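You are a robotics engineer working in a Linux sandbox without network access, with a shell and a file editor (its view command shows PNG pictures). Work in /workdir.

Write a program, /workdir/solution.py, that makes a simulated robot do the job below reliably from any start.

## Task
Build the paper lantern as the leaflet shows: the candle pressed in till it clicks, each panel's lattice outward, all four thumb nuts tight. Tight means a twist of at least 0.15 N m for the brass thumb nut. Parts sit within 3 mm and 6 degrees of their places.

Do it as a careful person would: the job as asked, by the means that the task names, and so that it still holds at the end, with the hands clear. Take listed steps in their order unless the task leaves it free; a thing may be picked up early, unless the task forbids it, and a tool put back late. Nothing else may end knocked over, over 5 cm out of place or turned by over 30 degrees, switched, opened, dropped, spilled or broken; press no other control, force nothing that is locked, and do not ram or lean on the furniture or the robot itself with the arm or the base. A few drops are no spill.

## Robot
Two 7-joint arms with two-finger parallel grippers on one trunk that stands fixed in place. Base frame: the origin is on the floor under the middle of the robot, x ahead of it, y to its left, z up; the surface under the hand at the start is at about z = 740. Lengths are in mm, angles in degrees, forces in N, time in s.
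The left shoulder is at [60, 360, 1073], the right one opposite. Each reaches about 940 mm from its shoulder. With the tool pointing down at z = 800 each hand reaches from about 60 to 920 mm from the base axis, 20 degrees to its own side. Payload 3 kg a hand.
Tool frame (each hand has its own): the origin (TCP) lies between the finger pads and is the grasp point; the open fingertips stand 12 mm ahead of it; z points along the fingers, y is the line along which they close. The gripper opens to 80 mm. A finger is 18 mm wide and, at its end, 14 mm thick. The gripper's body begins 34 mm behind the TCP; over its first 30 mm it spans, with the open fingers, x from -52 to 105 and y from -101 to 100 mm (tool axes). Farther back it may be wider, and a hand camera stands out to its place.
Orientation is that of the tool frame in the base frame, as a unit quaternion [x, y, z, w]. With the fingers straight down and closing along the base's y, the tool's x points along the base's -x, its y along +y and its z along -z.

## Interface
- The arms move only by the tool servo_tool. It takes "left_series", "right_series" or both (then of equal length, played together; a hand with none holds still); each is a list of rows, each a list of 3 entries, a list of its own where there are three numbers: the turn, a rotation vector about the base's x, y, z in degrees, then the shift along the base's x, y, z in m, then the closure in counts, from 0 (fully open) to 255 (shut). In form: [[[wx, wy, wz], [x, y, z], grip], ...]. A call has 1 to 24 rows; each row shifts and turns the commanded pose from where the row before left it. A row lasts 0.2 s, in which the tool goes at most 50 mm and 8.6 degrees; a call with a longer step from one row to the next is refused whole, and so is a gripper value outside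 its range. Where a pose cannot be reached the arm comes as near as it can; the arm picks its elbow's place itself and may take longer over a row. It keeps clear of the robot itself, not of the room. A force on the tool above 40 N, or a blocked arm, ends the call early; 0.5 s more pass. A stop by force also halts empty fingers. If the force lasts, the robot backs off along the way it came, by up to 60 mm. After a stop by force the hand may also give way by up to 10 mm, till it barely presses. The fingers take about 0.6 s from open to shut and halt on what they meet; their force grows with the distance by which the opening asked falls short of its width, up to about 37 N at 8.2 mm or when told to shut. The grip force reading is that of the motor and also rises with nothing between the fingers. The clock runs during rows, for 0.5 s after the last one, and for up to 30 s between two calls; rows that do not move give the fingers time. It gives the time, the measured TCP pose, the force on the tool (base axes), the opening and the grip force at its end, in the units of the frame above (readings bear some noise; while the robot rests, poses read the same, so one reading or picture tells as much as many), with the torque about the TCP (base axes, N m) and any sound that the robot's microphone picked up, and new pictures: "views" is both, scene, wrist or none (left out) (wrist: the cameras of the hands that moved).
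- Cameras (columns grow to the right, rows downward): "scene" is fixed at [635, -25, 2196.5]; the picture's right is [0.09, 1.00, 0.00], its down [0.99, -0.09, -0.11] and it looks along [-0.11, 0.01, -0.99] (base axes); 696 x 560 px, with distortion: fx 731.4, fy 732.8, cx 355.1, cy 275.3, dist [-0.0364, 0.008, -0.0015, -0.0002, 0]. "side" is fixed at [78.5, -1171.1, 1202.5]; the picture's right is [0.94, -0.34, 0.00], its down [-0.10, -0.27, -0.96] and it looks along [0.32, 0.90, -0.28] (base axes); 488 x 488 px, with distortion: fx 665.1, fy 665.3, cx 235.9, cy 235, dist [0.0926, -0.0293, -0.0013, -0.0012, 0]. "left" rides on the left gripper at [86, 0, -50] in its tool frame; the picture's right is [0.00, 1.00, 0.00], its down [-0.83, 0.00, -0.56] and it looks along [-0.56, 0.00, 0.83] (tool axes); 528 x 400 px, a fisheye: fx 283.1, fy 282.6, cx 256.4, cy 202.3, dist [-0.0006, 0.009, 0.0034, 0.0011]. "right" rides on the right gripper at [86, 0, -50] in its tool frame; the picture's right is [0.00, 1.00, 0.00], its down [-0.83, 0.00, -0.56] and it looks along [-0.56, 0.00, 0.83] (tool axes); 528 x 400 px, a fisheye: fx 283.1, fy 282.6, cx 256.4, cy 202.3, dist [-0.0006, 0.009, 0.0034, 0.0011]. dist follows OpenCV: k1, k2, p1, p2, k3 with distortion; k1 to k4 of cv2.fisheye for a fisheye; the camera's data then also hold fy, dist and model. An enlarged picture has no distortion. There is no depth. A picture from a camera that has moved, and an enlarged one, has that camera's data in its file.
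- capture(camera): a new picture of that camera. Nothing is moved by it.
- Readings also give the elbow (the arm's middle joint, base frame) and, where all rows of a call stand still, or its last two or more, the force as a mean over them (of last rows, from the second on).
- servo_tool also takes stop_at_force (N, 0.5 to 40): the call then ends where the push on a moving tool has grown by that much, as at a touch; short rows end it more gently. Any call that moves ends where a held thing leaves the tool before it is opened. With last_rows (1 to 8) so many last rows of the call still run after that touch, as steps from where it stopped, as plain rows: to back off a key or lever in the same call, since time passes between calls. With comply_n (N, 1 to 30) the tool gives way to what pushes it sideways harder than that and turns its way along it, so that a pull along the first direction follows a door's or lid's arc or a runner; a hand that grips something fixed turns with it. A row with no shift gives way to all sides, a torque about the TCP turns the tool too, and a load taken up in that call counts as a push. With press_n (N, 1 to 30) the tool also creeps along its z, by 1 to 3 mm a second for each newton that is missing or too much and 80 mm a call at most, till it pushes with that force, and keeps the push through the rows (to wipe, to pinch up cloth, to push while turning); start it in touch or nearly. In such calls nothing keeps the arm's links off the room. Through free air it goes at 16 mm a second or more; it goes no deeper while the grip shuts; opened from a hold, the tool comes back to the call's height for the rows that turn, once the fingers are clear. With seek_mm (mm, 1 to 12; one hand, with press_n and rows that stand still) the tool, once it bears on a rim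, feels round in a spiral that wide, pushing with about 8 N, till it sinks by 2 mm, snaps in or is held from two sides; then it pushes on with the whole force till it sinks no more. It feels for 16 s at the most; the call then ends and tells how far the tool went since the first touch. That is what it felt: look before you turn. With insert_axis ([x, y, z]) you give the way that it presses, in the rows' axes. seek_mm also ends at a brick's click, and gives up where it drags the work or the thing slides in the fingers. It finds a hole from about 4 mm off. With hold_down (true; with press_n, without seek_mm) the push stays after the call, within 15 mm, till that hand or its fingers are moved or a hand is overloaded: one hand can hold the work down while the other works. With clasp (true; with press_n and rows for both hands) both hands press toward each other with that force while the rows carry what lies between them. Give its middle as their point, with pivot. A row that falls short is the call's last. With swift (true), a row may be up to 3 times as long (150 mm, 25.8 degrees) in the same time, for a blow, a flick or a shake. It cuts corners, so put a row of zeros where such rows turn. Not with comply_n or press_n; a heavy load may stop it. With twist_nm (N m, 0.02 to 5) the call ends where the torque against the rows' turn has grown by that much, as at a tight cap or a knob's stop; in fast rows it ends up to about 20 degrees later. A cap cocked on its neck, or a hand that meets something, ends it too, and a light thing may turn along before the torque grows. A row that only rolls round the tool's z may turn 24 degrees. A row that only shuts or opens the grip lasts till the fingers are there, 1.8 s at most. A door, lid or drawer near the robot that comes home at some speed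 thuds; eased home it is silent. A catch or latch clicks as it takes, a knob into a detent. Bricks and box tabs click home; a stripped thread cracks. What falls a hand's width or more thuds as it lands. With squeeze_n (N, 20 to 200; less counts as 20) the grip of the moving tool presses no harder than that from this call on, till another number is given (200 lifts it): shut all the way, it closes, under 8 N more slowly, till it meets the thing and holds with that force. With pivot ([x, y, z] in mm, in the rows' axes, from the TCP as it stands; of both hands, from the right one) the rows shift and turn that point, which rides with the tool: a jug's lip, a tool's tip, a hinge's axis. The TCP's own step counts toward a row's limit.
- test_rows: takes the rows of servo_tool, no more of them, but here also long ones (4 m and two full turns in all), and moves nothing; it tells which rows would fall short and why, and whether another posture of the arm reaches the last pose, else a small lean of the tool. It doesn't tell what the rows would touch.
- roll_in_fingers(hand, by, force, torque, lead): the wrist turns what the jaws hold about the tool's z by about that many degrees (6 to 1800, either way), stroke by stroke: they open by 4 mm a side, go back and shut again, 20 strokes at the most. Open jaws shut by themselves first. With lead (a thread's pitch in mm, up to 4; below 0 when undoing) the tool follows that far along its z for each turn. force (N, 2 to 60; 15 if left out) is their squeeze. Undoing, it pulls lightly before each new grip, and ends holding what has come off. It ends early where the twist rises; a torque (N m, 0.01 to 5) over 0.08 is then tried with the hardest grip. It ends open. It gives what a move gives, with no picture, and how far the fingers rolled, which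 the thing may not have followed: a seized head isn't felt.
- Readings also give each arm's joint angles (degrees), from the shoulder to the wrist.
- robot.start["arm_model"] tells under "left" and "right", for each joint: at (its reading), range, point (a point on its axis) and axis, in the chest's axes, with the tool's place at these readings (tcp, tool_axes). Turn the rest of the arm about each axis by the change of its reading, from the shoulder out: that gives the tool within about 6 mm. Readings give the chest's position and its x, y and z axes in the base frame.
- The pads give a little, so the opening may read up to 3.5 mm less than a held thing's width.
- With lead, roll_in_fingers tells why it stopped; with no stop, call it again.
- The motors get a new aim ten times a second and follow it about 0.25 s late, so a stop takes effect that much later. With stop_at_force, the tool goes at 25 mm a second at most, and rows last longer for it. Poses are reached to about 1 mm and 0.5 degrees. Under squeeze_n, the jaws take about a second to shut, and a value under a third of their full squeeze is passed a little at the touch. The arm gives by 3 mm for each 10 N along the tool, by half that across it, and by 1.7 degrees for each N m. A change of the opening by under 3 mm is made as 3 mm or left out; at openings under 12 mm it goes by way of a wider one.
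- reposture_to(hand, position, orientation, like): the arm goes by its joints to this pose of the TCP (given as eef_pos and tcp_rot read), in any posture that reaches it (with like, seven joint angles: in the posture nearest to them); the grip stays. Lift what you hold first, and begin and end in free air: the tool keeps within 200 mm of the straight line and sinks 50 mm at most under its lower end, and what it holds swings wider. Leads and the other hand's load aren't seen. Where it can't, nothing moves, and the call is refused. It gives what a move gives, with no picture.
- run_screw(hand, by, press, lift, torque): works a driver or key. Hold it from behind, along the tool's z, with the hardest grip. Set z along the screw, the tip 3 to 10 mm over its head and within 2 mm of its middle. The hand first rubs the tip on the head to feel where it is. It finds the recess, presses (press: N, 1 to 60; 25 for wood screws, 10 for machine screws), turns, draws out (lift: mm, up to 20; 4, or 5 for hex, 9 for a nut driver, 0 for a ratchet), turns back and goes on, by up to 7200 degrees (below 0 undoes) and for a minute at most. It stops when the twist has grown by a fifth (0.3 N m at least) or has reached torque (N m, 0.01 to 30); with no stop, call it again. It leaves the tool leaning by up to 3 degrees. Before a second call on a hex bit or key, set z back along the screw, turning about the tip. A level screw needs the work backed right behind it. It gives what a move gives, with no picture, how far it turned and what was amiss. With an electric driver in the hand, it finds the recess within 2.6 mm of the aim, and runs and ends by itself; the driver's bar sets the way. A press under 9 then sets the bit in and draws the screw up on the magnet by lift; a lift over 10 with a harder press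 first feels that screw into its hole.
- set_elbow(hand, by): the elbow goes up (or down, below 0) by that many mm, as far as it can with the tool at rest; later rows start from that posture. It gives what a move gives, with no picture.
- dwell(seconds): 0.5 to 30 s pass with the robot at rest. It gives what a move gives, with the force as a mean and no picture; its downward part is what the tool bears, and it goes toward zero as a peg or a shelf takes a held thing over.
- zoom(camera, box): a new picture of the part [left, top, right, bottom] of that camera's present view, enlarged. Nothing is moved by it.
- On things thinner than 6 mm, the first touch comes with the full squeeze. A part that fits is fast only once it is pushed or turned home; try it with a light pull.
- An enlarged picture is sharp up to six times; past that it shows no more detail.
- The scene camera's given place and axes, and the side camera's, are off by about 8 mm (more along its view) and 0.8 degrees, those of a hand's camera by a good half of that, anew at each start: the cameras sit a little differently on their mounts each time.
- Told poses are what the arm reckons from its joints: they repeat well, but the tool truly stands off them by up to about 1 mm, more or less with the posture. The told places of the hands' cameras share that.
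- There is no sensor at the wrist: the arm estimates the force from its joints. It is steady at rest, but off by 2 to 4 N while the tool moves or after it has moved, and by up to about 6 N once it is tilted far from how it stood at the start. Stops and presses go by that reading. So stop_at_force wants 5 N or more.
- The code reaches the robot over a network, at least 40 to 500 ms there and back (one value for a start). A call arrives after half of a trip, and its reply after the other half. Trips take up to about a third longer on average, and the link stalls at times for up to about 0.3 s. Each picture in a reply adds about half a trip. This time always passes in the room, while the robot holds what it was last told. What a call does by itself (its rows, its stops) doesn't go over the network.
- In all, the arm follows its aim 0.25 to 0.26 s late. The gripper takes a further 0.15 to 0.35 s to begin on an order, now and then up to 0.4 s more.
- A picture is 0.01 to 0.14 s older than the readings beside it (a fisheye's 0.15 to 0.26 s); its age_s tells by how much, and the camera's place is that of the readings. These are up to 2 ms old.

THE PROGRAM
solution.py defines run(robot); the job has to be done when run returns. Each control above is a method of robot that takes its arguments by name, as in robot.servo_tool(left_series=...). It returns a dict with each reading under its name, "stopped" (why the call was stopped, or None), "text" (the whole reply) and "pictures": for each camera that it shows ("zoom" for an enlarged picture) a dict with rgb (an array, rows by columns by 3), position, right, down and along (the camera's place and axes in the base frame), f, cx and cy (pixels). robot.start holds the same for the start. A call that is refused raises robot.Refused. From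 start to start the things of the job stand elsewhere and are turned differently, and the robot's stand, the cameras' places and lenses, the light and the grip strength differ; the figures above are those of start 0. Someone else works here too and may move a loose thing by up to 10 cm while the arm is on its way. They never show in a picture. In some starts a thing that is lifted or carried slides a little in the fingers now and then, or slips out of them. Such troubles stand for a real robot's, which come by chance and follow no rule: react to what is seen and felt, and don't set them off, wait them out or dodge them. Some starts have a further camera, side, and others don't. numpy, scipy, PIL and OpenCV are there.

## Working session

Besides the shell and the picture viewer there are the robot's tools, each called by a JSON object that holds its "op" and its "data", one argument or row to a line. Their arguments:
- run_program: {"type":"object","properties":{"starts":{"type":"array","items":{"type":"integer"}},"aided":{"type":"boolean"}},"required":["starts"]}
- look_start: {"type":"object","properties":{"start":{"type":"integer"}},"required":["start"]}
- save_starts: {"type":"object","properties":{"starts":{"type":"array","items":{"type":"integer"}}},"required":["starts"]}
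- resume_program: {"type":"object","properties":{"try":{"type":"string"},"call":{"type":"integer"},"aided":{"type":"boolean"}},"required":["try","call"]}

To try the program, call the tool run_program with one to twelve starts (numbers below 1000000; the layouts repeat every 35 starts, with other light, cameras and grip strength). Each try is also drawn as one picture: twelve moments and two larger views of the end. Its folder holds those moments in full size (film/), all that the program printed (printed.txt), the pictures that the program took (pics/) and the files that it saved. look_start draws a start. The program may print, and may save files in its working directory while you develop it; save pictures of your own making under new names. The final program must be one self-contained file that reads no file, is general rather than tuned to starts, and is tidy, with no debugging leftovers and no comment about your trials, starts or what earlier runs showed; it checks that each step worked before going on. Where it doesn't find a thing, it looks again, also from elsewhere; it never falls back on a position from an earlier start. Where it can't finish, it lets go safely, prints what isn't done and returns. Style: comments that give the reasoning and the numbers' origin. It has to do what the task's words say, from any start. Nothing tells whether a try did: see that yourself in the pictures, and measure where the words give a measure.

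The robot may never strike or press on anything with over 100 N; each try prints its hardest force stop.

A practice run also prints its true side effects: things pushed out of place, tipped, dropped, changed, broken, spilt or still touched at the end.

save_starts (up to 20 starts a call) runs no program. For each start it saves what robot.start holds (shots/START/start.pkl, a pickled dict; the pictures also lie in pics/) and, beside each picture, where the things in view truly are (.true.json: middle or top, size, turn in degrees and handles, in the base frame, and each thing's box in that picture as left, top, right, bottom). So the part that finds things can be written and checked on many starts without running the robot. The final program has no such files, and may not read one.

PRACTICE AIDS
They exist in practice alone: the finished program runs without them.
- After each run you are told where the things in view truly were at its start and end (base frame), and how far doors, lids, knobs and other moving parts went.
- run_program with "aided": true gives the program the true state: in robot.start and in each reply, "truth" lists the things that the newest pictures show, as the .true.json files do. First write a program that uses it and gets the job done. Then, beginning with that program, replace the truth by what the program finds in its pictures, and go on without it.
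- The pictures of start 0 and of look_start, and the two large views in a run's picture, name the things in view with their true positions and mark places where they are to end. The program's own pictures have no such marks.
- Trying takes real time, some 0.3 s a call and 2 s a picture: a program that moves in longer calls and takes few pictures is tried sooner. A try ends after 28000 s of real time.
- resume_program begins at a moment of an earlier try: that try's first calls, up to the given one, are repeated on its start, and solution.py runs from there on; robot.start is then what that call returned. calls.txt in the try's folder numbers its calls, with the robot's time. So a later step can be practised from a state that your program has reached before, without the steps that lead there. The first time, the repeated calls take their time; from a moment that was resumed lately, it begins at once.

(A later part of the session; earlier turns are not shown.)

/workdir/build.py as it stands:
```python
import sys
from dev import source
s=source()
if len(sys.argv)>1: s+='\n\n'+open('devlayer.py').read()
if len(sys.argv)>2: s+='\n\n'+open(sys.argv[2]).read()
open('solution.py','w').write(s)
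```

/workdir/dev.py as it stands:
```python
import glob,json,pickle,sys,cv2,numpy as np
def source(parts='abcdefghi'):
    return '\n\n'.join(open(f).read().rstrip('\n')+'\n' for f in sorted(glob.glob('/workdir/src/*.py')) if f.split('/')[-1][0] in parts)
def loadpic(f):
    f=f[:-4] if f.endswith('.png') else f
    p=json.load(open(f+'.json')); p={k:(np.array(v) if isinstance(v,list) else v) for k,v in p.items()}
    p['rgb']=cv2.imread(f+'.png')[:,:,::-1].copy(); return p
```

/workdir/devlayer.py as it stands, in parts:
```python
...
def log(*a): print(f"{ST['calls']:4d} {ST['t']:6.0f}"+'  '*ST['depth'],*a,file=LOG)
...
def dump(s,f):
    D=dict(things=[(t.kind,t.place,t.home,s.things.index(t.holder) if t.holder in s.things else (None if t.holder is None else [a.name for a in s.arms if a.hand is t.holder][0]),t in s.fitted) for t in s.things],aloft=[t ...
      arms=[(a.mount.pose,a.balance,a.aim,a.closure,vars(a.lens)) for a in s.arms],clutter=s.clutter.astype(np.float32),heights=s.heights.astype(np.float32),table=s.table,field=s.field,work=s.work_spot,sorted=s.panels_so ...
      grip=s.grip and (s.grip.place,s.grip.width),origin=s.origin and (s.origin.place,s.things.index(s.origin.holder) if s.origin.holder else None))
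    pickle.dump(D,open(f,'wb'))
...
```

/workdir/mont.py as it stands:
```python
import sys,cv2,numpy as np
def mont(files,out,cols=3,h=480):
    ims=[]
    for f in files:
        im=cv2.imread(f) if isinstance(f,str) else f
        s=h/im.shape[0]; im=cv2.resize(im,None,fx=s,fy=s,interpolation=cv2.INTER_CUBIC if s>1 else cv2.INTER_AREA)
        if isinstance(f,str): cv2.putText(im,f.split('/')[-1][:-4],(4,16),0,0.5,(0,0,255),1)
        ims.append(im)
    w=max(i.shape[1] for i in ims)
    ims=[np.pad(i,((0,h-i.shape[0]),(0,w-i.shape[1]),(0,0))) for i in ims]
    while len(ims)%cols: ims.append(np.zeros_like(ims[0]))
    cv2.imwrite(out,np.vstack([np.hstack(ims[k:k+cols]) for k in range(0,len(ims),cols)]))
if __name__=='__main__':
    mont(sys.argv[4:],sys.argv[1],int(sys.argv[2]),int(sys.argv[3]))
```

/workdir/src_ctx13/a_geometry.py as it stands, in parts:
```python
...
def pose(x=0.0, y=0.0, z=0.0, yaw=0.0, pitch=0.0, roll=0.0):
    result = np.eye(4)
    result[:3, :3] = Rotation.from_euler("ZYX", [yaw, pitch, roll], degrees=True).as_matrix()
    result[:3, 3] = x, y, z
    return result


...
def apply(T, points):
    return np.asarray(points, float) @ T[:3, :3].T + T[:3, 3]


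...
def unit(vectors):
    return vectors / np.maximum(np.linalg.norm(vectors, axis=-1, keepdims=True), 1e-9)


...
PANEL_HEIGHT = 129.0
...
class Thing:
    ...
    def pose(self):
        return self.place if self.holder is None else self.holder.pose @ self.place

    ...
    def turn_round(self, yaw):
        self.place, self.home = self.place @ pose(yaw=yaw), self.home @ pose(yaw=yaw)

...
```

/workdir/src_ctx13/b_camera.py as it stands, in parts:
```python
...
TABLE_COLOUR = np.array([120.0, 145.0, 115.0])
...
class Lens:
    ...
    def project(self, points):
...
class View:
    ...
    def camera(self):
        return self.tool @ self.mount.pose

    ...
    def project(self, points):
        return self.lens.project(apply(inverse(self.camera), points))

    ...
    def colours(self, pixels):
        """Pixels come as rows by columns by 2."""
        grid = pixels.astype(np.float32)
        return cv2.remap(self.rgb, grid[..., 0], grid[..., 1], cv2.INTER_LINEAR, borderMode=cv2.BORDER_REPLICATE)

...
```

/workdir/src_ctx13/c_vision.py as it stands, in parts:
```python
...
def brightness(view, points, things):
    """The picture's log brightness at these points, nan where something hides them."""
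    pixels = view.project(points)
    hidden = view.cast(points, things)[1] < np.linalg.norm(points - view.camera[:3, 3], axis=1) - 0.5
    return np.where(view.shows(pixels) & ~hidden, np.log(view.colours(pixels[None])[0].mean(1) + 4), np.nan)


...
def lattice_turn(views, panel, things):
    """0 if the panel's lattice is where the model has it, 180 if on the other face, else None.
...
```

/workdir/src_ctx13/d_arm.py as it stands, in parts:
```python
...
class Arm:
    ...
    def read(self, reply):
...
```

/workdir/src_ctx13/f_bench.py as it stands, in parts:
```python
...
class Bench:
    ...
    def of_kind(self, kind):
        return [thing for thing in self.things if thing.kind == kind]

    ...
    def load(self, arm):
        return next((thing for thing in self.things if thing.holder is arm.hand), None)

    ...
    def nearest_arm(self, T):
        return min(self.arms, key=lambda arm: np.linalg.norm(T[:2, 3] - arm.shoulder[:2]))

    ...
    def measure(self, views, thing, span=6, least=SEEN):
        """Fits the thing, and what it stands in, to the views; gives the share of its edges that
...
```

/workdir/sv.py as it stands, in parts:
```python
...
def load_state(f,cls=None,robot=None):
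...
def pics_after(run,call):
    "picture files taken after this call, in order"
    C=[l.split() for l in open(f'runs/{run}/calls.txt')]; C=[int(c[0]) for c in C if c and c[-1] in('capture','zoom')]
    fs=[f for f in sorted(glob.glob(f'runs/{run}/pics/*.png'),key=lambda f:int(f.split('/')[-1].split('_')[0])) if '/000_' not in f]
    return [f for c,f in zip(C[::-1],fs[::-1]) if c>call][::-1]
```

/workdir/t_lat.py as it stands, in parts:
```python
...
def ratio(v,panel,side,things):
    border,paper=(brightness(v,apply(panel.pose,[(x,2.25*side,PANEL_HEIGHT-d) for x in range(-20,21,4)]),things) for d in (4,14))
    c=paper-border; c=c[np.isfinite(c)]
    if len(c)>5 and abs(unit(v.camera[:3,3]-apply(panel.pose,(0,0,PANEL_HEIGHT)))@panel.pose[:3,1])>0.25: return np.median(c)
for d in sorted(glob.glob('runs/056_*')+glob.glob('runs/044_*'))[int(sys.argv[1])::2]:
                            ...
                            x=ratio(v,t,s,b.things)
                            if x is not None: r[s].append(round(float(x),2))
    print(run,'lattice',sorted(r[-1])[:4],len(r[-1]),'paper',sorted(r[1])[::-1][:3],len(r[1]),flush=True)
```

```bash
cd /workdir && cat src/a_geometry.py src/b_camera.py && cat sv.py
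```

```text
"""Builds the paper lantern: candle, four posts, four panels, top frame, four thumb nuts.

The program keeps a model of every part (a few convex solids each). The hand cameras find the
parts by matching that model to their pictures, first coarsely by colour, then by edges. The same
model serves to choose grips that the arm can reach and that keep the hand off everything else.
Lengths are in mm, angles in degrees, forces in N; a pose is a 4 x 4 matrix.
"""
from contextlib import contextmanager, suppress
from functools import partial
from itertools import islice, product

import cv2
import numpy as np
from scipy import ndimage
from scipy.spatial.distance import cdist
from scipy.spatial.transform import Rotation

# ---------------------------------------------------------------------------------------------
# Poses
# ---------------------------------------------------------------------------------------------


def pose(x=0.0, y=0.0, z=0.0, yaw=0.0, pitch=0.0, roll=0.0):
    result = np.eye(4)
    result[:3, :3] = Rotation.from_euler("ZYX", [yaw, pitch, roll], degrees=True).as_matrix()
    result[:3, 3] = x, y, z
    return result


def inverse(T):
    return np.linalg.inv(T)


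def apply(T, points):
    return np.asarray(points, float) @ T[:3, :3].T + T[:3, 3]


def raised(T, height):
    return pose(z=height) @ T


def turned(T, yaw):
    """About the vertical through its own origin."""
    return pose(*T[:3, 3], yaw) @ pose(*-T[:3, 3]) @ T


def yaw_of(T):
    return np.degrees(np.arctan2(T[1, 0], T[0, 0]))


def tilt_of(T):
    return np.degrees(np.arccos(np.clip(T[2, 2], -1, 1)))


def turn_between(start, end):
    """The rotation vector (degrees, base axes) that turns one pose into the other."""
    return Rotation.from_matrix(end[:3, :3] @ start[:3, :3].T).as_rotvec(degrees=True)


def distance(a, b):
    """Between two poses, as seen from above."""
    return np.linalg.norm(a[:2, 3] - b[:2, 3])


def unit(vectors):
    return vectors / np.maximum(np.linalg.norm(vectors, axis=-1, keepdims=True), 1e-9)


def tool(x, y, z, yaw=0.0, lean=0.0):
    """The tool pointing down. At yaw 0 its camera is on the robot's side; a positive lean points
    the fingers away from the camera's side, which lowers the camera."""
    return pose(x, y, z, yaw) @ pose(pitch=180 - lean)


def tool_yaw(T):
    return np.degrees(np.arctan2(-T[0, 1], T[1, 1]))


# ---------------------------------------------------------------------------------------------
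# The parts, as measured in enlarged pictures
# ---------------------------------------------------------------------------------------------

TABLE = 740.0
GREEN, DARK, WOOD, PALE, BRASS, WHITE, BLACK, HAND = range(8)


class Solid:
    """An upright convex prism of one material."""

    def __init__(self, material, outline, bottom, top, spacing=2.5):
        self.material = material
        outline = np.asarray(outline, float)
        count = len(outline)
        low = np.c_[outline, np.full(count, bottom)]
        high = np.c_[outline, np.full(count, top)]
        sides = np.roll(low, -1, axis=0) - low
        self.corners = np.r_[low, high]
        self.normals = np.r_[unit(np.cross(sides, [0, 0, 1])), [[0, 0, -1], [0, 0, 1]]]
        self.offsets = np.r_[(self.normals[:count] * low).sum(1), -bottom, top]
        edges = zip(np.r_[low, high, low], np.r_[low + sides, high + sides, high])
        points, tangents = [], []
        for a, b in edges:
            length = np.linalg.norm(b - a)
            samples = int(np.clip(length / spacing, 4 if count == 4 else 1, 30))
            if length > 0.9:
                points.append(a + np.outer((np.arange(samples) + 0.5) / samples, b - a))
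                tangents.append(np.tile((b - a) / length, (samples, 1)))
        self.edge_points = np.concatenate(points) if points else np.empty((0, 3))
        self.edge_tangents = np.concatenate(tangents) if points else np.empty((0, 3))
        # What the hand has to keep off: the edges, and rings across the top.
        rim = self.edge_points[self.edge_points[:, 2] == top][::4]
        self.surface = np.concatenate([self.edge_points[::2], self.corners]
                                      + [rim + share * (high.mean(0) - rim) for share in (0.25, 0.5, 0.75)])


def box(material, x, y, z):
    """Each of x, y, z is a range, or a width around zero."""
    (x0, x1), (y0, y1), (z0, z1) = [(-r / 2, r / 2) if np.isscalar(r) else sorted(r) for r in (x, y, z)]
    return Solid(material, [(x0, y0), (x1, y0), (x1, y1), (x0, y1)], z0, z1)


def drum(material, diameter, z, x=0.0, y=0.0, spacing=2.5):
    count = int(np.clip(diameter * 1.5, 10, 32))
    angles = np.arange(count) * 2 * np.pi / count
    radius = diameter / (1 + np.cos(np.pi / count))
    return Solid(material, np.c_[x + radius * np.cos(angles), y + radius * np.sin(angles)], *z, spacing)


PITCH = 60.0          # the posts stand this far from the lantern's middle, both ways
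BASE_TOP = 30.0
CUP_RIM = 41.0
CANDLE_LENGTH = 55.0
POST_LENGTH = 130.0   # from the shoulder to the top of the wood
TENON = 18.0
STUD_TOP = 152.0      # over the post's shoulder
PANEL_HEIGHT = 129.0
FRAME_THICKNESS = 14.0
NUT_HEIGHT = 17.0
CORNERS = [(-1, -1), (1, -1), (1, 1), (-1, 1)]
POST_HOLES = [pose(30 * i, 30 * j, 28) for i, j in CORNERS]   # in their stands
PANEL_SLOTS = [pose(0, y, 8) for y in (-60, -20, 20, 60)]

# A part's origin is the middle of the face that it stands on; a post's is at its shoulder.
# A post's grooves face its +x and +y, a panel's lattice its -y, a candle's wick its +z.
SHAPES = {
    "base": [box(DARK, 150, 150, (0, BASE_TOP)), drum(BRASS, 44.5, (BASE_TOP, CUP_RIM))]
    + [box(BLACK, (53.5 * i, 66.5 * i), (53.5 * j, 66.5 * j), (29.9, 30.01)) for i, j in CORNERS],
    "candle": [drum(WHITE, 36, (2, CANDLE_LENGTH - 2)), drum(WHITE, 33, (0, CANDLE_LENGTH))],
    "post": [box(WOOD, 20, 20, (0, POST_LENGTH)), box(WOOD, 12, 12, (3 - TENON, 0)),
             drum(BRASS, 6, (POST_LENGTH, STUD_TOP - 1.5)), drum(BRASS, 3.6, (POST_LENGTH, STUD_TOP))],
    "stud": [drum(BRASS, 6, (POST_LENGTH, STUD_TOP - 1.5), spacing=0.7)],
    "panel": [box(DARK, 109, (-2.25, 1.25), (0, PANEL_HEIGHT)), box(WHITE, 109, (1.25, 2.25), (0, PANEL_HEIGHT))],
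    "frame": [box(DARK, 150, (49 * i, 75 * i), (0, FRAME_THICKNESS)) for i in (-1, 1)]
    + [box(DARK, (49 * i, 75 * i), 98, (0, FRAME_THICKNESS)) for i in (-1, 1)]
    + [drum(BLACK, 8, (13.9, 14.01), PITCH * i, PITCH * j) for i, j in CORNERS],
    "nut": [drum(BRASS, 24.2, (5, NUT_HEIGHT - 1.5)), drum(BRASS, 22, (4, NUT_HEIGHT)), drum(BRASS, 16, (0, 4)),
            drum(BLACK, 6.5, (-0.01, 0.1), spacing=0.7)],
    "post stand": [box(PALE, 110, 110, (0, 28))],
    "panel stand": [box(PALE, 135, 160, (0, 26))],
}


class Thing:
    """A part at a pose. One that sits in another (its holder) moves with that one; its home is
    the middle of its play there."""

    def __init__(self, kind, place, holder=None, solids=None):
        self.kind, self.place, self.home, self.holder = kind, place, place, holder
        self.aloft = False   # it has come to rest on or against something
        self.seats = []      # where it is looked for first, should it be missed
        self.solids = SHAPES[kind] if solids is None else solids
        self.edge_points = np.concatenate([np.empty((0, 3))] + [solid.edge_points for solid in self.solids])
        self.edge_tangents = np.concatenate([np.empty((0, 3))] + [solid.edge_tangents for solid in self.solids])

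    @property
    def pose(self):
        return self.place if self.holder is None else self.holder.pose @ self.place

    @pose.setter
    def pose(self, T):
        self.place = T if self.holder is None else inverse(self.holder.pose) @ T

    def hand_to(self, holder):
        T = self.pose
        self.holder = holder
        self.pose = T

    def settle(self):
        """Onto the table, or home in its holder, so that the errors of many fits don't add up."""
        if self.holder:
            self.place = self.home
        elif not self.aloft:
            self.place = raised(self.place, TABLE - self.corners()[:, 2].min())

    def sit(self, seat):
        self.holder, self.place, self.home, self.aloft = seat.holder, seat.place, seat.place, False

    def turn_round(self, yaw):
        self.place, self.home = self.place @ pose(yaw=yaw), self.home @ pose(yaw=yaw)

    def sits_in(self, other):
        return self.holder is not None and (self.holder is other or self.holder.sits_in(other))

    def middle(self):
        corners = self.corners()
        return (corners.min(0) + corners.max(0)) / 2

    def corners(self):
        return apply(self.pose, np.concatenate([solid.corners for solid in self.solids]))


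def cast(origin, directions, things):
    """The material that each ray meets first (the table if nothing else), and how far off."""
    reach = np.full(len(directions), np.inf)
    material = np.full(len(directions), GREEN)
    for thing in things:
        back = inverse(thing.pose)
        start, rays = apply(back, origin), directions @ back[:3, :3].T
        for solid in thing.solids:
            middle = solid.corners.mean(0) - start
            radius = np.linalg.norm(solid.corners - start - middle, axis=1).max()
            near = np.flatnonzero(middle @ middle - (rays @ middle) ** 2 < radius ** 2)
            slope = rays[near] @ solid.normals.T
            steps = (solid.offsets - solid.normals @ start) / np.where(np.abs(slope) < 1e-9, 1e-9, slope)
            enter = np.where(slope < 0, steps, -np.inf).max(1)
            leave = np.where(slope >= 0, steps, np.inf).min(1)
            hit = (enter < leave) & (enter > 0) & (enter < reach[near])
            reach[near[hit]], material[near[hit]] = enter[hit], solid.material
    return material, reach
# ---------------------------------------------------------------------------------------------
# Pictures
# ---------------------------------------------------------------------------------------------

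# The hand camera on its mount as it is told (columns: right, down, along, place in the tool frame).
MOUNT = pose(86.3, 0, -50, yaw=90, roll=-34.22)

# Pictures are scaled so that the table has this colour. Each material then has a typical
# log(R/G), log(G/B) and log(G/table's G); the first two rise in shade. Per material: the three
# means, the slopes of the first two against the third, and the three spreads.
TABLE_COLOUR = np.array([120.0, 145.0, 115.0])
COLOURS = np.array([
    [-0.18, 0.22, -0.10, 0.00, -0.03, 0.030, 0.06, 0.45],   # GREEN
    [0.26, 0.30, -1.10, -0.12, -0.13, 0.085, 0.09, 0.60],   # DARK
    [0.29, 0.48, -0.50, -0.17, -0.25, 0.055, 0.08, 0.45],   # WOOD
    [0.07, 0.32, 0.10, -0.09, -0.17, 0.040, 0.06, 0.40],    # PALE
    [0.42, 1.30, -1.00, -0.10, 0.00, 0.200, 0.42, 0.65],    # BRASS
    [-0.03, 0.10, 0.45, -0.03, -0.20, 0.040, 0.07, 0.30],   # WHITE
    [0.00, 0.10, -2.30, 0.00, 0.00, 0.150, 0.18, 0.65],     # BLACK
], np.float32)


def likelihoods(rgb):
    """How well each colour suits each material; the last entry stands for anything else."""
    red, green, blue = np.moveaxis(np.log(rgb + 4), -1, 0)[..., None]
    shade = green - np.log(np.float32(TABLE_COLOUR[1])) - COLOURS[:, 2]
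    misfit = (((red - green - COLOURS[:, 0] - COLOURS[:, 3] * shade) / COLOURS[:, 5]) ** 2
              + ((green - blue - COLOURS[:, 1] - COLOURS[:, 4] * shade) / COLOURS[:, 6]) ** 2
              + (shade / COLOURS[:, 7]) ** 2)
    density = (1 + misfit / 8) ** -5.5 / COLOURS[:, 5:].prod(1)
    return np.concatenate([density, np.full_like(red, 0.3)], -1)


def told_pose(picture):
    T = np.eye(4)
    T[:3, :3] = Rotation.from_matrix(np.c_[picture["right"], picture["down"], picture["along"]]).as_matrix()
    T[:3, 3] = picture["position"]
    return T


def colour_balance(picture):
    """The gains that give the table its colour, from a wide picture that it fills for the most part."""
    rgb = picture["rgb"][40:280, 100:-100].reshape(-1, 3).astype(float) + 1
    greenish = (rgb[:, 1] > 1.01 * rgb[:, 0]) & (rgb[:, 1] > 1.12 * rgb[:, 2])
    return TABLE_COLOUR / np.median(rgb[greenish] if greenish.mean() > 0.1 else rgb, axis=0)


class Lens:
    """Maps points in the camera's axes to pixels (of the fisheye, or of an enlargement)."""

    def __init__(self, picture):
        self.focal = np.array([picture["f"], picture.get("fy", picture["f"])])
        self.middle = np.array([picture["cx"], picture["cy"]])
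        self.size = np.array(picture["rgb"].shape[1::-1])
        self.fisheye = picture["dist"] if picture.get("model") == "fisheye" else None

    def project(self, points):
        radius = np.maximum(np.hypot(points[..., 0], points[..., 1]), 1e-9)
        angle = np.arctan2(radius, points[..., 2])
        if self.fisheye is None:
            spread = np.tan(np.minimum(angle, 1.5))
        else:
            spread = angle * np.polyval([*self.fisheye[::-1], 1], angle ** 2)
        return self.middle + self.focal * points[..., :2] * (spread / radius)[..., None]

    def rays(self):
        """The direction of each pixel, row after row."""
        flat = (np.indices(self.size).T.reshape(-1, 2) - self.middle) / self.focal
        angles = np.linspace(0, 1.4, 200)
        spreads = (self.project(np.c_[np.sin(angles), 0 * angles, np.cos(angles)])[:, 0] - self.middle[0]) / self.focal[0]
        angle = np.interp(np.linalg.norm(flat, axis=1), spreads, angles)
        return np.c_[unit(flat) * np.sin(angle)[:, None], np.cos(angle)]


class View:
    """A hand camera's picture with its colour cast taken out, and where the camera was."""

    def __init__(self, picture, mount, balance, screens):
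        self.lens = Lens(picture)
        self.tool = told_pose(picture) @ inverse(MOUNT)
        self.mount = mount
        self.rgb = (picture["rgb"] * balance).astype(np.float32)
        self.screens = [Thing("hand", self.tool, solids=screens)]   # the hand hides things too
        self._materials = None

    @property
    def camera(self):
        return self.tool @ self.mount.pose

    @property
    def materials(self):
        """For each pixel, the chance that it shows each material."""
        if self._materials is None:
            odds = likelihoods(cv2.GaussianBlur(self.rgb, (0, 0), 0.7))
            self._materials = odds / odds.sum(-1, keepdims=True)
        return self._materials

    def project(self, points):
        return self.lens.project(apply(inverse(self.camera), points))

    def shows(self, pixels):
        inside = ((pixels >= 1) & (pixels <= self.lens.size - 2)).all(-1)
        if self.lens.fisheye is not None:   # the fisheye's corners are black
            inside &= np.linalg.norm((pixels - self.lens.middle) / self.lens.focal, axis=-1) < 1.05
        return inside

    def colours(self, pixels):
        """Pixels come as rows by columns by 2."""
        grid = pixels.astype(np.float32)
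        return cv2.remap(self.rgb, grid[..., 0], grid[..., 1], cv2.INTER_LINEAR, borderMode=cv2.BORDER_REPLICATE)

    def cast(self, points, things):
        origin = self.camera[:3, 3]
        return cast(origin, unit(points - origin), [*things, *self.screens])

    def uncovered(self, things):
        """The pixels that neither the hand nor one of these things takes up."""
        free = np.ones(self.rgb.shape[:2], np.uint8)
        for thing in [*things, *self.screens]:
            for solid in thing.solids:
                points = apply(inverse(self.camera) @ thing.pose, np.r_[solid.corners, solid.edge_points])
                points = points[points[:, 2] > 0.2 * np.linalg.norm(points, axis=1)]
                if len(points) > 2:
                    cv2.fillConvexPoly(free, cv2.convexHull(np.round(self.lens.project(points)).astype(np.int32)), 0)
        return free > 0

    def look_up(self, points, uncovered):
        """The pixel (row, column) of each point, and whether the picture tells anything there."""
        pixels = self.project(points)
        columns, rows = np.moveaxis(np.clip(np.round(pixels), 0, self.lens.size - 1).astype(int), -1, 0)
        return rows, columns, self.shows(pixels) & uncovered[rows, columns]


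def hand_solids(opening):
    """A cover for what the camera sees of its own hand."""
    solids = [box(HAND, 60, 210, (-100, -29))]
    for side in (-1, 1):
        inner = side * opening / 2
        solids += [box(HAND, 18.4, (inner, inner + side * 14.5), (-7, 11)),
                   box(HAND, 23, (inner + side * 7, inner + side * 28), (-34, -5))]
    return solids


def fingertips(T, opening):
    """The black pads and the white ends of the fingers behind them. Only the edges around the
    faces toward the camera are plain enough to measure."""
    tips = Thing("fingertips", T, solids=[
        box(material, 18, side * (opening / 2 + np.array(depths)), (-5, 10.35))
        for side in (-1, 1) for material, depths in ((BLACK, (0.3, 9.6)), (WHITE, (9.6, 13.9)))])
    x, y, z = tips.edge_points.T
    plain = (x > 8.9) & (np.abs(y) > opening / 2 + 2) & (np.abs(y) < opening / 2 + 13) & (z > -4)
    tips.edge_points, tips.edge_tangents = tips.edge_points[plain], tips.edge_tangents[plain]
    return tips
# offline survey replay helper
from tw import *
import tw,sys,os,re,time
np.set_printoptions(precision=2,suppress=True,linewidth=220)
def pp(T): return '(%.1f %.1f %.1f|%.2f %.2f %.2f)'%(*T[:3,3],*Rotation.from_matrix(T[:3,:3]).as_euler('xyz',degrees=True))
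def replay(run,cls=None):
    i=int(run.split('start')[1]); fs=[f for f in sorted(glob.glob(f'runs/{run}/pics/*.png'),key=lambda f:int(f.split('/')[-1].split('_')[0])) if '/000_' not in f][:18]
    if run.startswith('027'): fs[4],fs[5]=fs[5],fs[4]; fs[10],fs[11]=fs[11],fs[10]
    class R: start=pickle.load(open(f'shots/{i%35}/start.pkl','rb'))
    b=(cls or Bench)(R); b.out=[]; b.go=lambda *a:None; b.find_again=lambda a,t: b.out.append('AGAIN '+t.kind)
    def nowhere(t): raise Setback('no '+t.kind)
    b.find_anywhere=nowhere
    if int(run[:3])<30: b.look_around=lambda: [b.arms[k//2].look() for k in range(4)]
    for a in b.arms:
        a.look=lambda a=a: a.view(loadpic(fs.pop(0))); a.zoom=lambda *x,a=a: a.view(loadpic(fs.pop(0))); a.open_to=lambda w,a=a: setattr(a,'opening',w+.1)
    return b
def load_state(f,cls=None,robot=None):
    D=pickle.load(open(f,'rb'))
    class R: start=pickle.load(open('shots/0/start.pkl','rb'))
    b=(cls or Lantern)(robot or R); T=[]
    for k,p,h,ho,fi in D['things']:
        t=Thing(k,p); t.home=h; T.append(t)
    for t,(k,p,h,ho,fi) in zip(T,D['things']):
        t.holder=None if ho is None else (T[ho] if isinstance(ho,int) else [a.hand for a in b.arms if a.name==ho][0])
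        if fi: b.fitted.append(t)
    for t,al in zip(T,D.get('aloft',[])): t.aloft=al
    for t in T:
        if t.holder is None: t.home=t.place
    b.way_made=True; b.things=T; b.base=b.of_kind('base')[0]
    for a,(m,bal,aim,cl,lens) in zip(b.arms,D['arms']):
        a.mount.pose=m; a.balance=bal; a.aim=aim; a.hand.pose=aim; a.closure=cl; a.opening=80*(1-cl/255); a.lens=Lens.__new__(Lens); vars(a.lens).update(lens)
    b.clutter,b.table,b.field,b.work_spot,b.panels_sorted=D['clutter'].astype(float),D['table'],D['field'],D['work'],D['sorted']; b.calibrated=b.surveyed=True
    h=np.zeros(GRID.shape[:2]); np.maximum.at(h,cell_at(b.clutter),b.clutter[:,2]-740); b.raise_clutter(D['heights']>0 if 'heights' in D else ndimage.binary_opening(ndimage.maximum_filter(h,3)>0,np.ones((10,10))))
    return b
def pics_after(run,call):
    "picture files taken after this call, in order"
    C=[l.split() for l in open(f'runs/{run}/calls.txt')]; C=[int(c[0]) for c in C if c and c[-1] in('capture','zoom')]
    fs=[f for f in sorted(glob.glob(f'runs/{run}/pics/*.png'),key=lambda f:int(f.split('/')[-1].split('_')[0])) if '/000_' not in f]
    return [f for c,f in zip(C[::-1],fs[::-1]) if c>call][::-1]
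```

```bash
cd /workdir && sed -n 262,326p src/c_vision.py && sed -n 1,30p src/i_lantern.py && grep -n "def look_over" -A 22 src/*.py
```

```text
def brightness(view, points, things):
    """The picture's log brightness at these points, nan where something hides them."""
    pixels = view.project(points)
    hidden = view.cast(points, things)[1] < np.linalg.norm(points - view.camera[:3, 3], axis=1) - 0.5
    return np.where(view.shows(pixels) & ~hidden, np.log(view.colours(pixels[None])[0].mean(1) + 4), np.nan)


def contrast(view, frame, marks, flank, things):
    """How much brighter (or darker, below 0) these marks are than both of what lies flank mm to
    either side of them, along the frame's y; for the marks that the view shows."""
    left, middle, right = (brightness(view, apply(frame, np.add(marks, [0, side * flank, 0])), things)
                           for side in (-1, 0, 1))
    contrasts = middle - np.clip(middle, np.minimum(left, right), np.maximum(left, right))
    return contrasts[np.isfinite(contrasts)]


def groove_turn(views, post, things):
    """The turn that brings the model's grooves onto the post's, or None if the views don't tell.
    A groove shows as a dark strip in a face and as a dark notch in the top; plain wood varies by
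    a few percent. Of two opposite faces just one has a groove."""
    notch = [(x, y, POST_LENGTH) for x in (6.5, 7.5, 8.5) for y in (-1, 0, 1)]
    strip = [(10, y, z) for z in range(30, 125, 10) for y in (-1, 1)]
    evidence = np.zeros(4)
    for side in range(4):
        for view in views:
            for marks in (notch, strip):
                contrasts = contrast(view, post.pose @ pose(yaw=90 * side), marks, 6.5, things)
                if len(contrasts) > 5:
                    evidence[side] += np.clip(np.median(np.abs(contrasts)) / 0.15 - 1, -1, 1)
    x, y = evidence[:2] - evidence[2:]
    return None if min(abs(x), abs(y)) < 0.6 else np.degrees(np.arctan2(np.sign(y), np.sign(x))) - 45


def wick_turn(views, candle, things):
    """0 if the lying candle's wick is where the model has it, 180 if at the other end, else None.
    It is a pale stub, 5 mm long, against the table."""
    evidence = np.zeros(2)
    for end, (face, outward) in enumerate(((CANDLE_LENGTH, 1), (0, -1))):
        for view in views:
            lines = [contrast(view, candle.pose, [(0, y, face + outward * z) for z in (2.5, 3, 3.5, 4)], 3, things)
                     for y in np.arange(-1.5, 1.6, 0.5)]
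            evidence[end] = max([evidence[end]] + [np.median(line) for line in lines if len(line) > 1])
    return None if evidence.max() < 0.1 + 2 * evidence.min() else 180 * evidence.argmax()


def shows_hole(views, nut, things):
    """Whether the face that the model has closed is dark in its middle."""
    contrasts = np.concatenate([contrast(view, nut.pose, [(0, 0, NUT_HEIGHT)], 5.5, things) for view in views])
    return len(contrasts) > 0 and np.median(contrasts) < -0.3


def lattice_turn(views, panel, things):
    """0 if the panel's lattice is where the model has it, 180 if on the other face, else None.
    The lattice has a border of dark wood; the paper covers the other face all over."""
    evidence = 0.0
    for side in (-1, 1):
        border = apply(panel.pose, [(x, 2.25 * side, PANEL_HEIGHT - 4) for x in range(-45, 46, 5)])
        for view in views:
            shown = np.isfinite(brightness(view, border, things))
            if shown.sum() > 8 and abs(unit(view.camera[:3, 3] - border[9]) @ panel.pose[:3, 1]) > 0.25:
                red, green, _ = np.median(view.colours(view.project(border[shown])[None])[0], axis=0) + 4
                # Paper in deep shade is dark too, but not reddish.
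                evidence -= side * np.clip(min(np.log(110 / green) / 0.3, (np.log(red / green) - 0.1) / 0.08), -1, 1)
    return None if abs(evidence) < 0.6 else 180 * (evidence < 0)
# ---------------------------------------------------------------------------------------------
# The leaflet's steps
# ---------------------------------------------------------------------------------------------

CANDLE_SEAT = 32.5   # the cup's floor, over the table
FRAME_SEAT = BASE_TOP + POST_LENGTH
NUT_SEAT = FRAME_SEAT + FRAME_THICKNESS
TIGHT = 0.15         # N m, as the task asks
ROLLED_TIGHT = 0.25  # where rolling is to stop


class Detour(Exception):
    """A part has been moved or turned to where it can be taken; the step begins anew."""


class Lantern(Scooper):
    def __init__(self, robot):
        super().__init__(robot)
        self.fitted = []

    def loose(self, kind):
        return [thing for thing in self.of_kind(kind) if thing not in self.fitted]

    def fit_part(self, things, places):
        """Takes one of these parts to a vacant place; gives the arm, which still holds it, the part and its seat."""
        kind = things[0].kind
        try:
            arm, thing, seat = self.take(things, GRIPS[kind], self.vacant(kind, places, self.base))
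        except NoWay:
            self.rearrange(things)
src/g_job.py:82:    def look_over(self, arm, thing, judge, lookouts):
src/g_job.py-83-        """Looks at a part from one place after another till the views tell which way round it is."""
src/g_job.py-84-        views = []
src/g_job.py-85-        for lookout in lookouts:
src/g_job.py-86-            self.go(arm, arm.lookout(thing.middle(), *lookout))
src/g_job.py-87-            views = views * (thing.kind == "post") + [arm.zoom(thing.corners(), 14)]   # a post shows two faces at a time
src/g_job.py-88-            if not self.measure(views[-1:], thing):
src/g_job.py-89-                self.find_again(arm, thing)
src/g_job.py-90-                views = []
src/g_job.py-91-            turn = judge(views, thing, self.things)
src/g_job.py-92-            if turn is not None:
src/g_job.py-93-                return turn
src/g_job.py-94-        raise Setback(f"the views don't tell which way round the {thing.kind} is")
src/g_job.py-95-
src/g_job.py-96-    def approach(self, things, choices, seats):
src/g_job.py-97-        """Brings a hand over one of the things, till the picture from there agrees with the plan."""
src/g_job.py-98-        measured, unseen = None, []
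src/g_job.py-99-        for _ in range(6):
src/g_job.py-100-            arm, thing, grip, seat = self.plan(things, choices, seats)
src/g_job.py-101-            kind, planned = thing.kind, thing.pose
src/g_job.py-102-            arm.open_to(grip.opening)
src/g_job.py-103-            hover = arm.pulled_in(raised(planned @ grip.start, HOVER[kind]))
src/g_job.py-104-            if np.linalg.norm(hover[:3, 3] - arm.aim[:3, 3]) > 10 or np.abs(turn_between(hover, arm.aim)).max() > 8:
```

```bash
cd /workdir && python3 - <<'E'
s=open('t_lat.py').read()
s=s.replace("""    if len(c)>5 and abs(unit(v.camera[:3,3]-apply(panel.pose,(0,0,PANEL_HEIGHT)))@panel.pose[:3,1])>0.25: return np.median(c)""",
"""    P=apply(panel.pose,[(x,2.25*side,PANEL_HEIGHT-4) for x in range(-20,21,4)])
    if len(c)>5 and abs(unit(v.camera[:3,3]-apply(panel.pose,(0,0,PANEL_HEIGHT)))@panel.pose[:3,1])>0.25:
        red,green,_=np.median(v.colours(v.project(P[np.isfinite(border)])[None])[0],axis=0)+4
        return np.median(c),np.log(red/green),green""")
s=s.replace("if x is not None: r[s].append(round(float(x),2))","if x is not None: r[s].append((round(float(x[0]),2),round(float(x[1]),2),int(x[2]),n))")
s=s.replace("""    print(run,'lattice',sorted(r[-1])[:4],len(r[-1]),'paper',sorted(r[1])[::-1][:3],len(r[1]),flush=True)""","""    R[-1]+=[(*x,run) for x in r[-1]]; R[1]+=[(*x,run) for x in r[1]]
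pickle.dump(R,open(f'/tmp/lat{sys.argv[1]}.pkl','wb'))""")
open('t_lat2.py','w').write(s)
E
python3 build.py dev >/dev/null; (timeout 560 python3 t_lat2.py 0 & timeout 560 python3 t_lat2.py 1; wait) 2>&1 | tail -5
python3 - <<'E'
import pickle,numpy as np
R={-1:[],1:[]}
for k in (0,1):
    r=pickle.load(open(f'/tmp/lat{k}.pkl','rb'))
    for s in R: R[s]+=r[s]
for s in R:
    A=np.array([x[:4] for x in R[s]]); print(s,len(A))
    for n in (2,9):
        B=A[A[:,3]==n]; print(n,len(B),np.percentile(B[:,:3],[0,2,10,50,90,98,100],axis=0).T.round(2).tolist())
print([x for x in R[-1] if x[0]<0.7 or x[1]<0.12])
print([x for x in R[1] if abs(x[0])>0.2 or x[1]>0.07])
E
```

```text
-1 98
2 93 [[-1.82, -0.28, 1.24, 1.59, 1.87, 1.99, 2.04], [-0.09, 0.0, 0.18, 0.32, 0.38, 0.42, 0.44], [23.0, 25.84, 35.2, 58.0, 89.0, 254.24, 294.0]]
9 5 [[-2.29, -1.99, -0.77, 1.53, 1.65, 1.67, 1.68], [-0.05, -0.03, 0.06, 0.27, 0.34, 0.34, 0.34], [33.0, 33.08, 33.4, 53.0, 71.6, 81.52, 84.0]]
1 58
2 11 [[-0.17, -0.16, -0.13, -0.11, -0.04, -0.04, -0.04], [0.06, 0.06, 0.06, 0.07, 0.1, 0.1, 0.1], [160.0, 163.8, 179.0, 196.0, 206.0, 222.0, 226.0]]
9 47 [[-0.1, -0.09, -0.06, -0.02, 0.01, 0.04, 0.11], [-0.03, -0.03, -0.01, 0.03, 0.05, 0.09, 0.35], [38.0, 197.16, 226.2, 256.0, 313.4, 321.8, 331.0]]
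[(-0.12, 0.02, 110, 2, '044_start80'), (-2.29, -0.05, 84, 9, '044_start84'), (0.11, 0.17, 28, 2, '056_start94'), (-0.12, -0.09, 248, 2, '044_start75'), (-1.14, -0.09, 248, 2, '044_start75'), (-0.04, 0.02, 294, 2, '044_start81'), (-1.82, 0.02, 287, 2, '044_start81'), (0.13, 0.25, 37, 2, '044_start81')]
[(-0.04, 0.1, 160, 2, '044_start74'), (0.03, 0.35, 38, 9, '044_start80'), (-0.13, 0.1, 189, 2, '056_start92'), (-0.17, 0.09, 184, 2, '044_start83'), (-0.13, 0.08, 186, 2, '044_start85')]
```

```bash
cd /workdir && python3 - <<'E'
from sv import *
fs=[]
for run in ('044_start75','044_start81','044_start80','056_start94'):
    L=open(f'runs/{run}/log.txt').read().split('\n')
    S=[int(l.split()[0]) for l in L if '> fit_panel' in l]
    fs+=pics_after(run,S[0])[:2]
    print(run,[l[:110] for l in L if 'lattice' in l])
import subprocess
subprocess.run(['python3','mont.py','/tmp/m.png','4','330',*fs])
E
```

```text
044_start75 [' 220    400   lattice_turn  panel(649.0 166.9 748.0|-87.4 0.0 2.1)  => 0', ' 220    400   lattice_turn  panel(688.8 168.5 748.0|-87.5 0.0 -1.9)  => 0', ' 220    400   lattice_turn  panel(728.6 170.2 748.0|-87.5 0.0 1.8)  => 0', ' 220    400   lattice_turn  panel(768.6 171.9 748.0|-87.4 0.0 -2.2)  => 0']
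044_start81 [' 542    840   lattice_turn  panel(626.9 176.8 748.0|-124.9 0.0 2.1)  => 0', ' 542    840   lattice_turn  panel(659.5 153.9 748.0|-124.9 0.0 -1.9)  => 0', ' 542    840   lattice_turn  panel(692.2 131.1 748.0|-124.9 0.0 1.8)  => 0', ' 542    840   lattice_turn  panel(725.1 108.2 748.0|-124.9 0.0 -2.0)  => 0']
044_start80 [' 238    487   lattice_turn  panel(550.9 251.1 748.0|-107.6 0.0 2.2)  => 0', ' 238    487   lattice_turn  panel(588.8 239.1 748.0|-107.6 0.0 -1.8)  => 0', ' 238    487   lattice_turn  panel(626.6 227.1 748.0|-107.6 0.0 1.9)  => 0', ' 238    487   lattice_turn  panel(664.8 214.9 748.0|-107.6 0.0 -2.0)  => 0']
056_start94 [' 235    399   lattice_turn  panel(681.9 124.8 748.0|-87.7 0.0 2.3)  => 0', ' 235    399   lattice_turn  panel(721.4 126.0 748.0|-88.0 0.0 -1.8)  => 0', ' 235    399   lattice_turn  panel(761.3 127.4 748.0|-88.0 0.0 1.9)  => 0', ' 235    399   lattice_turn  panel(801.3 128.9 748.0|-88.0 0.0 -2.0)  => 0']
```

View /tmp/m.png

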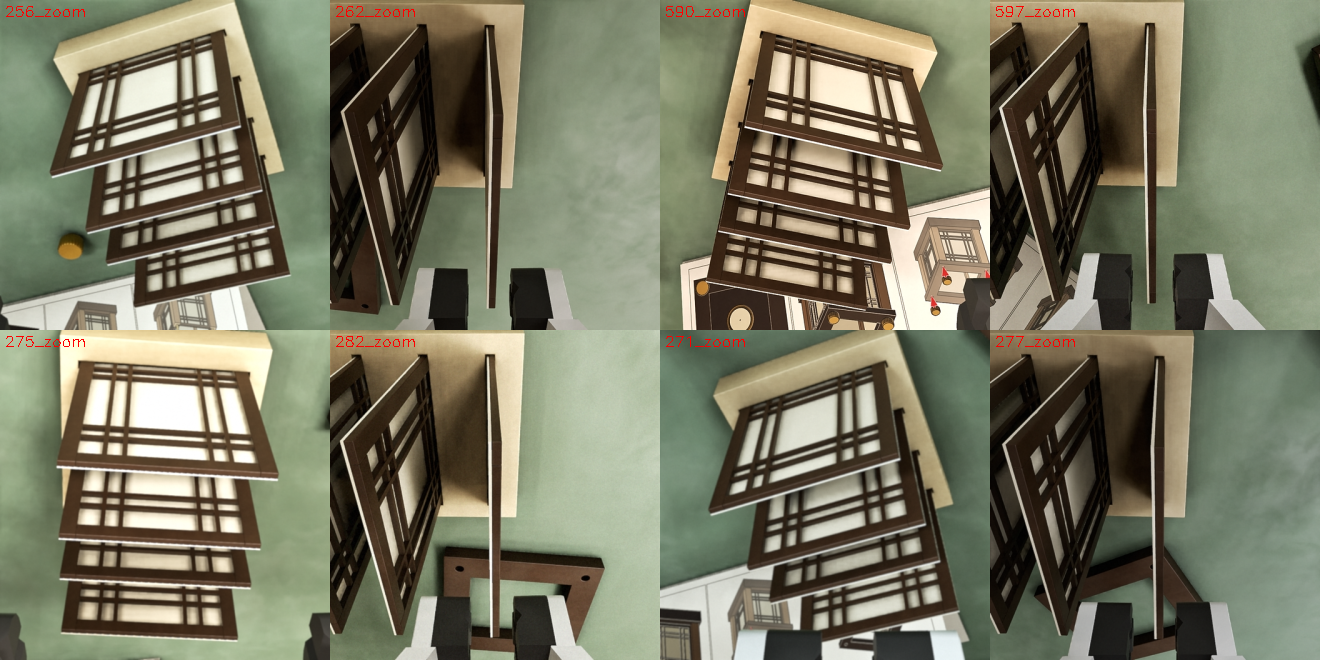

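```bash
cd /workdir && python3 - <<'E'
from ed import *
s=open('src/c_vision.py').read()
i=s.index('def lattice_turn')
s=s[:i]+'''def lattice_turn(views, panel, things):
    """0 if the panel's lattice is where the model has it, 180 if on the other face, else None.
    The lattice's border is three to seven times darker than the paper right below it. The other
    face is paper all over: even, and no darker than the table."""
    evidence = 0
    for side, view in product((-1, 1), views):
        rows = [apply(panel.pose, [(x, 2.25 * side, PANEL_HEIGHT - depth) for x in range(-20, 21, 4)]) for depth in (4, 14)]
        border, window = (brightness(view, row, things) for row in rows)
        shown = np.isfinite(border + window)
        if shown.sum() > 5 and abs(unit(view.camera[:3, 3] - rows[0][5]) @ panel.pose[:3, 1]) > 0.25:
            step = np.median((window - border)[shown])
            if step > 0.6:
                evidence -= side
            elif abs(step) < 0.3 and np.median(border[shown]) > np.log(TABLE_COLOUR.mean()):
                evidence += side
    return None if evidence == 0 else 180 * (evidence < 0)
'''
open('src/c_vision.py','w').write(s)
E
python3 build.py dev >/dev/null
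cat > t_lat3.py <<'E'
from sv import *
import warnings; warnings.simplefilter('ignore')
for d in sorted(glob.glob('runs/056_*')+glob.glob('runs/044_*'))[int(sys.argv[1])::2]:
    L=open(d+'/log.txt').read().split('\n'); run=d[5:]
    S=[int(l.split()[0]) for l in L if '> fit_panel' in l]
    if not S or not os.path.exists(f'{d}/step{S[0]}.pkl'): continue
    c=S[0]; b=load_state(f'{d}/step{c}.pkl'); p=loadpic(pics_after(run,c)[0])
    h=b.of_kind('panel stand')[0]; a=b.nearest_arm(h.pose); v=a.view(p); ps=[t for t in b.of_kind('panel') if t.holder is h]
    ok=b.measure([v],h)
    r=[lattice_turn([v],t,b.things) for t in ps]
    for t in ps: t.turn_round(180)
    b.measure([v],h)
    print(run,ok,r,[lattice_turn([v],t,b.things) for t in ps],flush=True)
E
(timeout 560 python3 t_lat3.py 0 & timeout 560 python3 t_lat3.py 1; wait) 2>&1 | tail -30
```

```text
044_start74 0.9753086419753086 [0, 0, 0, None] [180, None, None, None]
044_start75 0.9875 [0, 0, 0, 0] [180, 180, 180, 180]
044_start76 0.9873417721518988 [0, 0, 0, 0] [180, 180, 180, 180]
044_start77 0.9743589743589743 [0, 0, 0, 0] [180, 180, 0, 180]
044_start78 0.9827586206896551 [0, 0, 0, 0] [180, 180, 180, 180]
044_start79 0.9759036144578314 [0, 0, 0, 0] [180, 180, None, 180]
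044_start80 0.9183673469387755 [0, 0, 0, 0] [180, 180, 180, 180]
044_start81 0.9866666666666667 [0, 0, 0, 0] [180, 180, None, 180]
044_start84 0.9863013698630136 [0, 0, 0, 0] [180, 180, 180, 180]
044_start83 0.9878048780487805 [0, 0, 0, 0] [180, 180, 180, 180]
056_start86 0.9880952380952381 [0, 0, 0, None] [180, 180, 180, None]
044_start85 1.0 [0, 0, 0, 0] [180, None, 180, 180]
056_start88 0.9878048780487805 [0, 0, 0, 0] [180, 180, None, 180]
056_start87 0.9876543209876543 [0, 0, 0, 0] [180, 180, 180, 180]
056_start90 1.0 [0, 0, 0, 0] [None, None, 180, 180]
056_start89 0.9866666666666667 [0, 0, 0, 0] [180, 180, 180, 180]
056_start92 1.0 [0, 0, 0, 0] [180, 180, None, 180]
056_start91 0.9714285714285714 [0, 0, 0, 0] [180, 180, 180, 180]
056_start94 0.9876543209876543 [0, 0, 0, 0] [180, 180, 0, 180]
056_start93 0.9878048780487805 [0, 0, 0, 0] [180, 180, 180, 180]
056_start96 0.9882352941176471 [0, 0, 0, 0] [180, None, 180, 180]
056_start97 0.9682539682539683 [0, 0, 0, 0] [180, 180, 180, 180]
```

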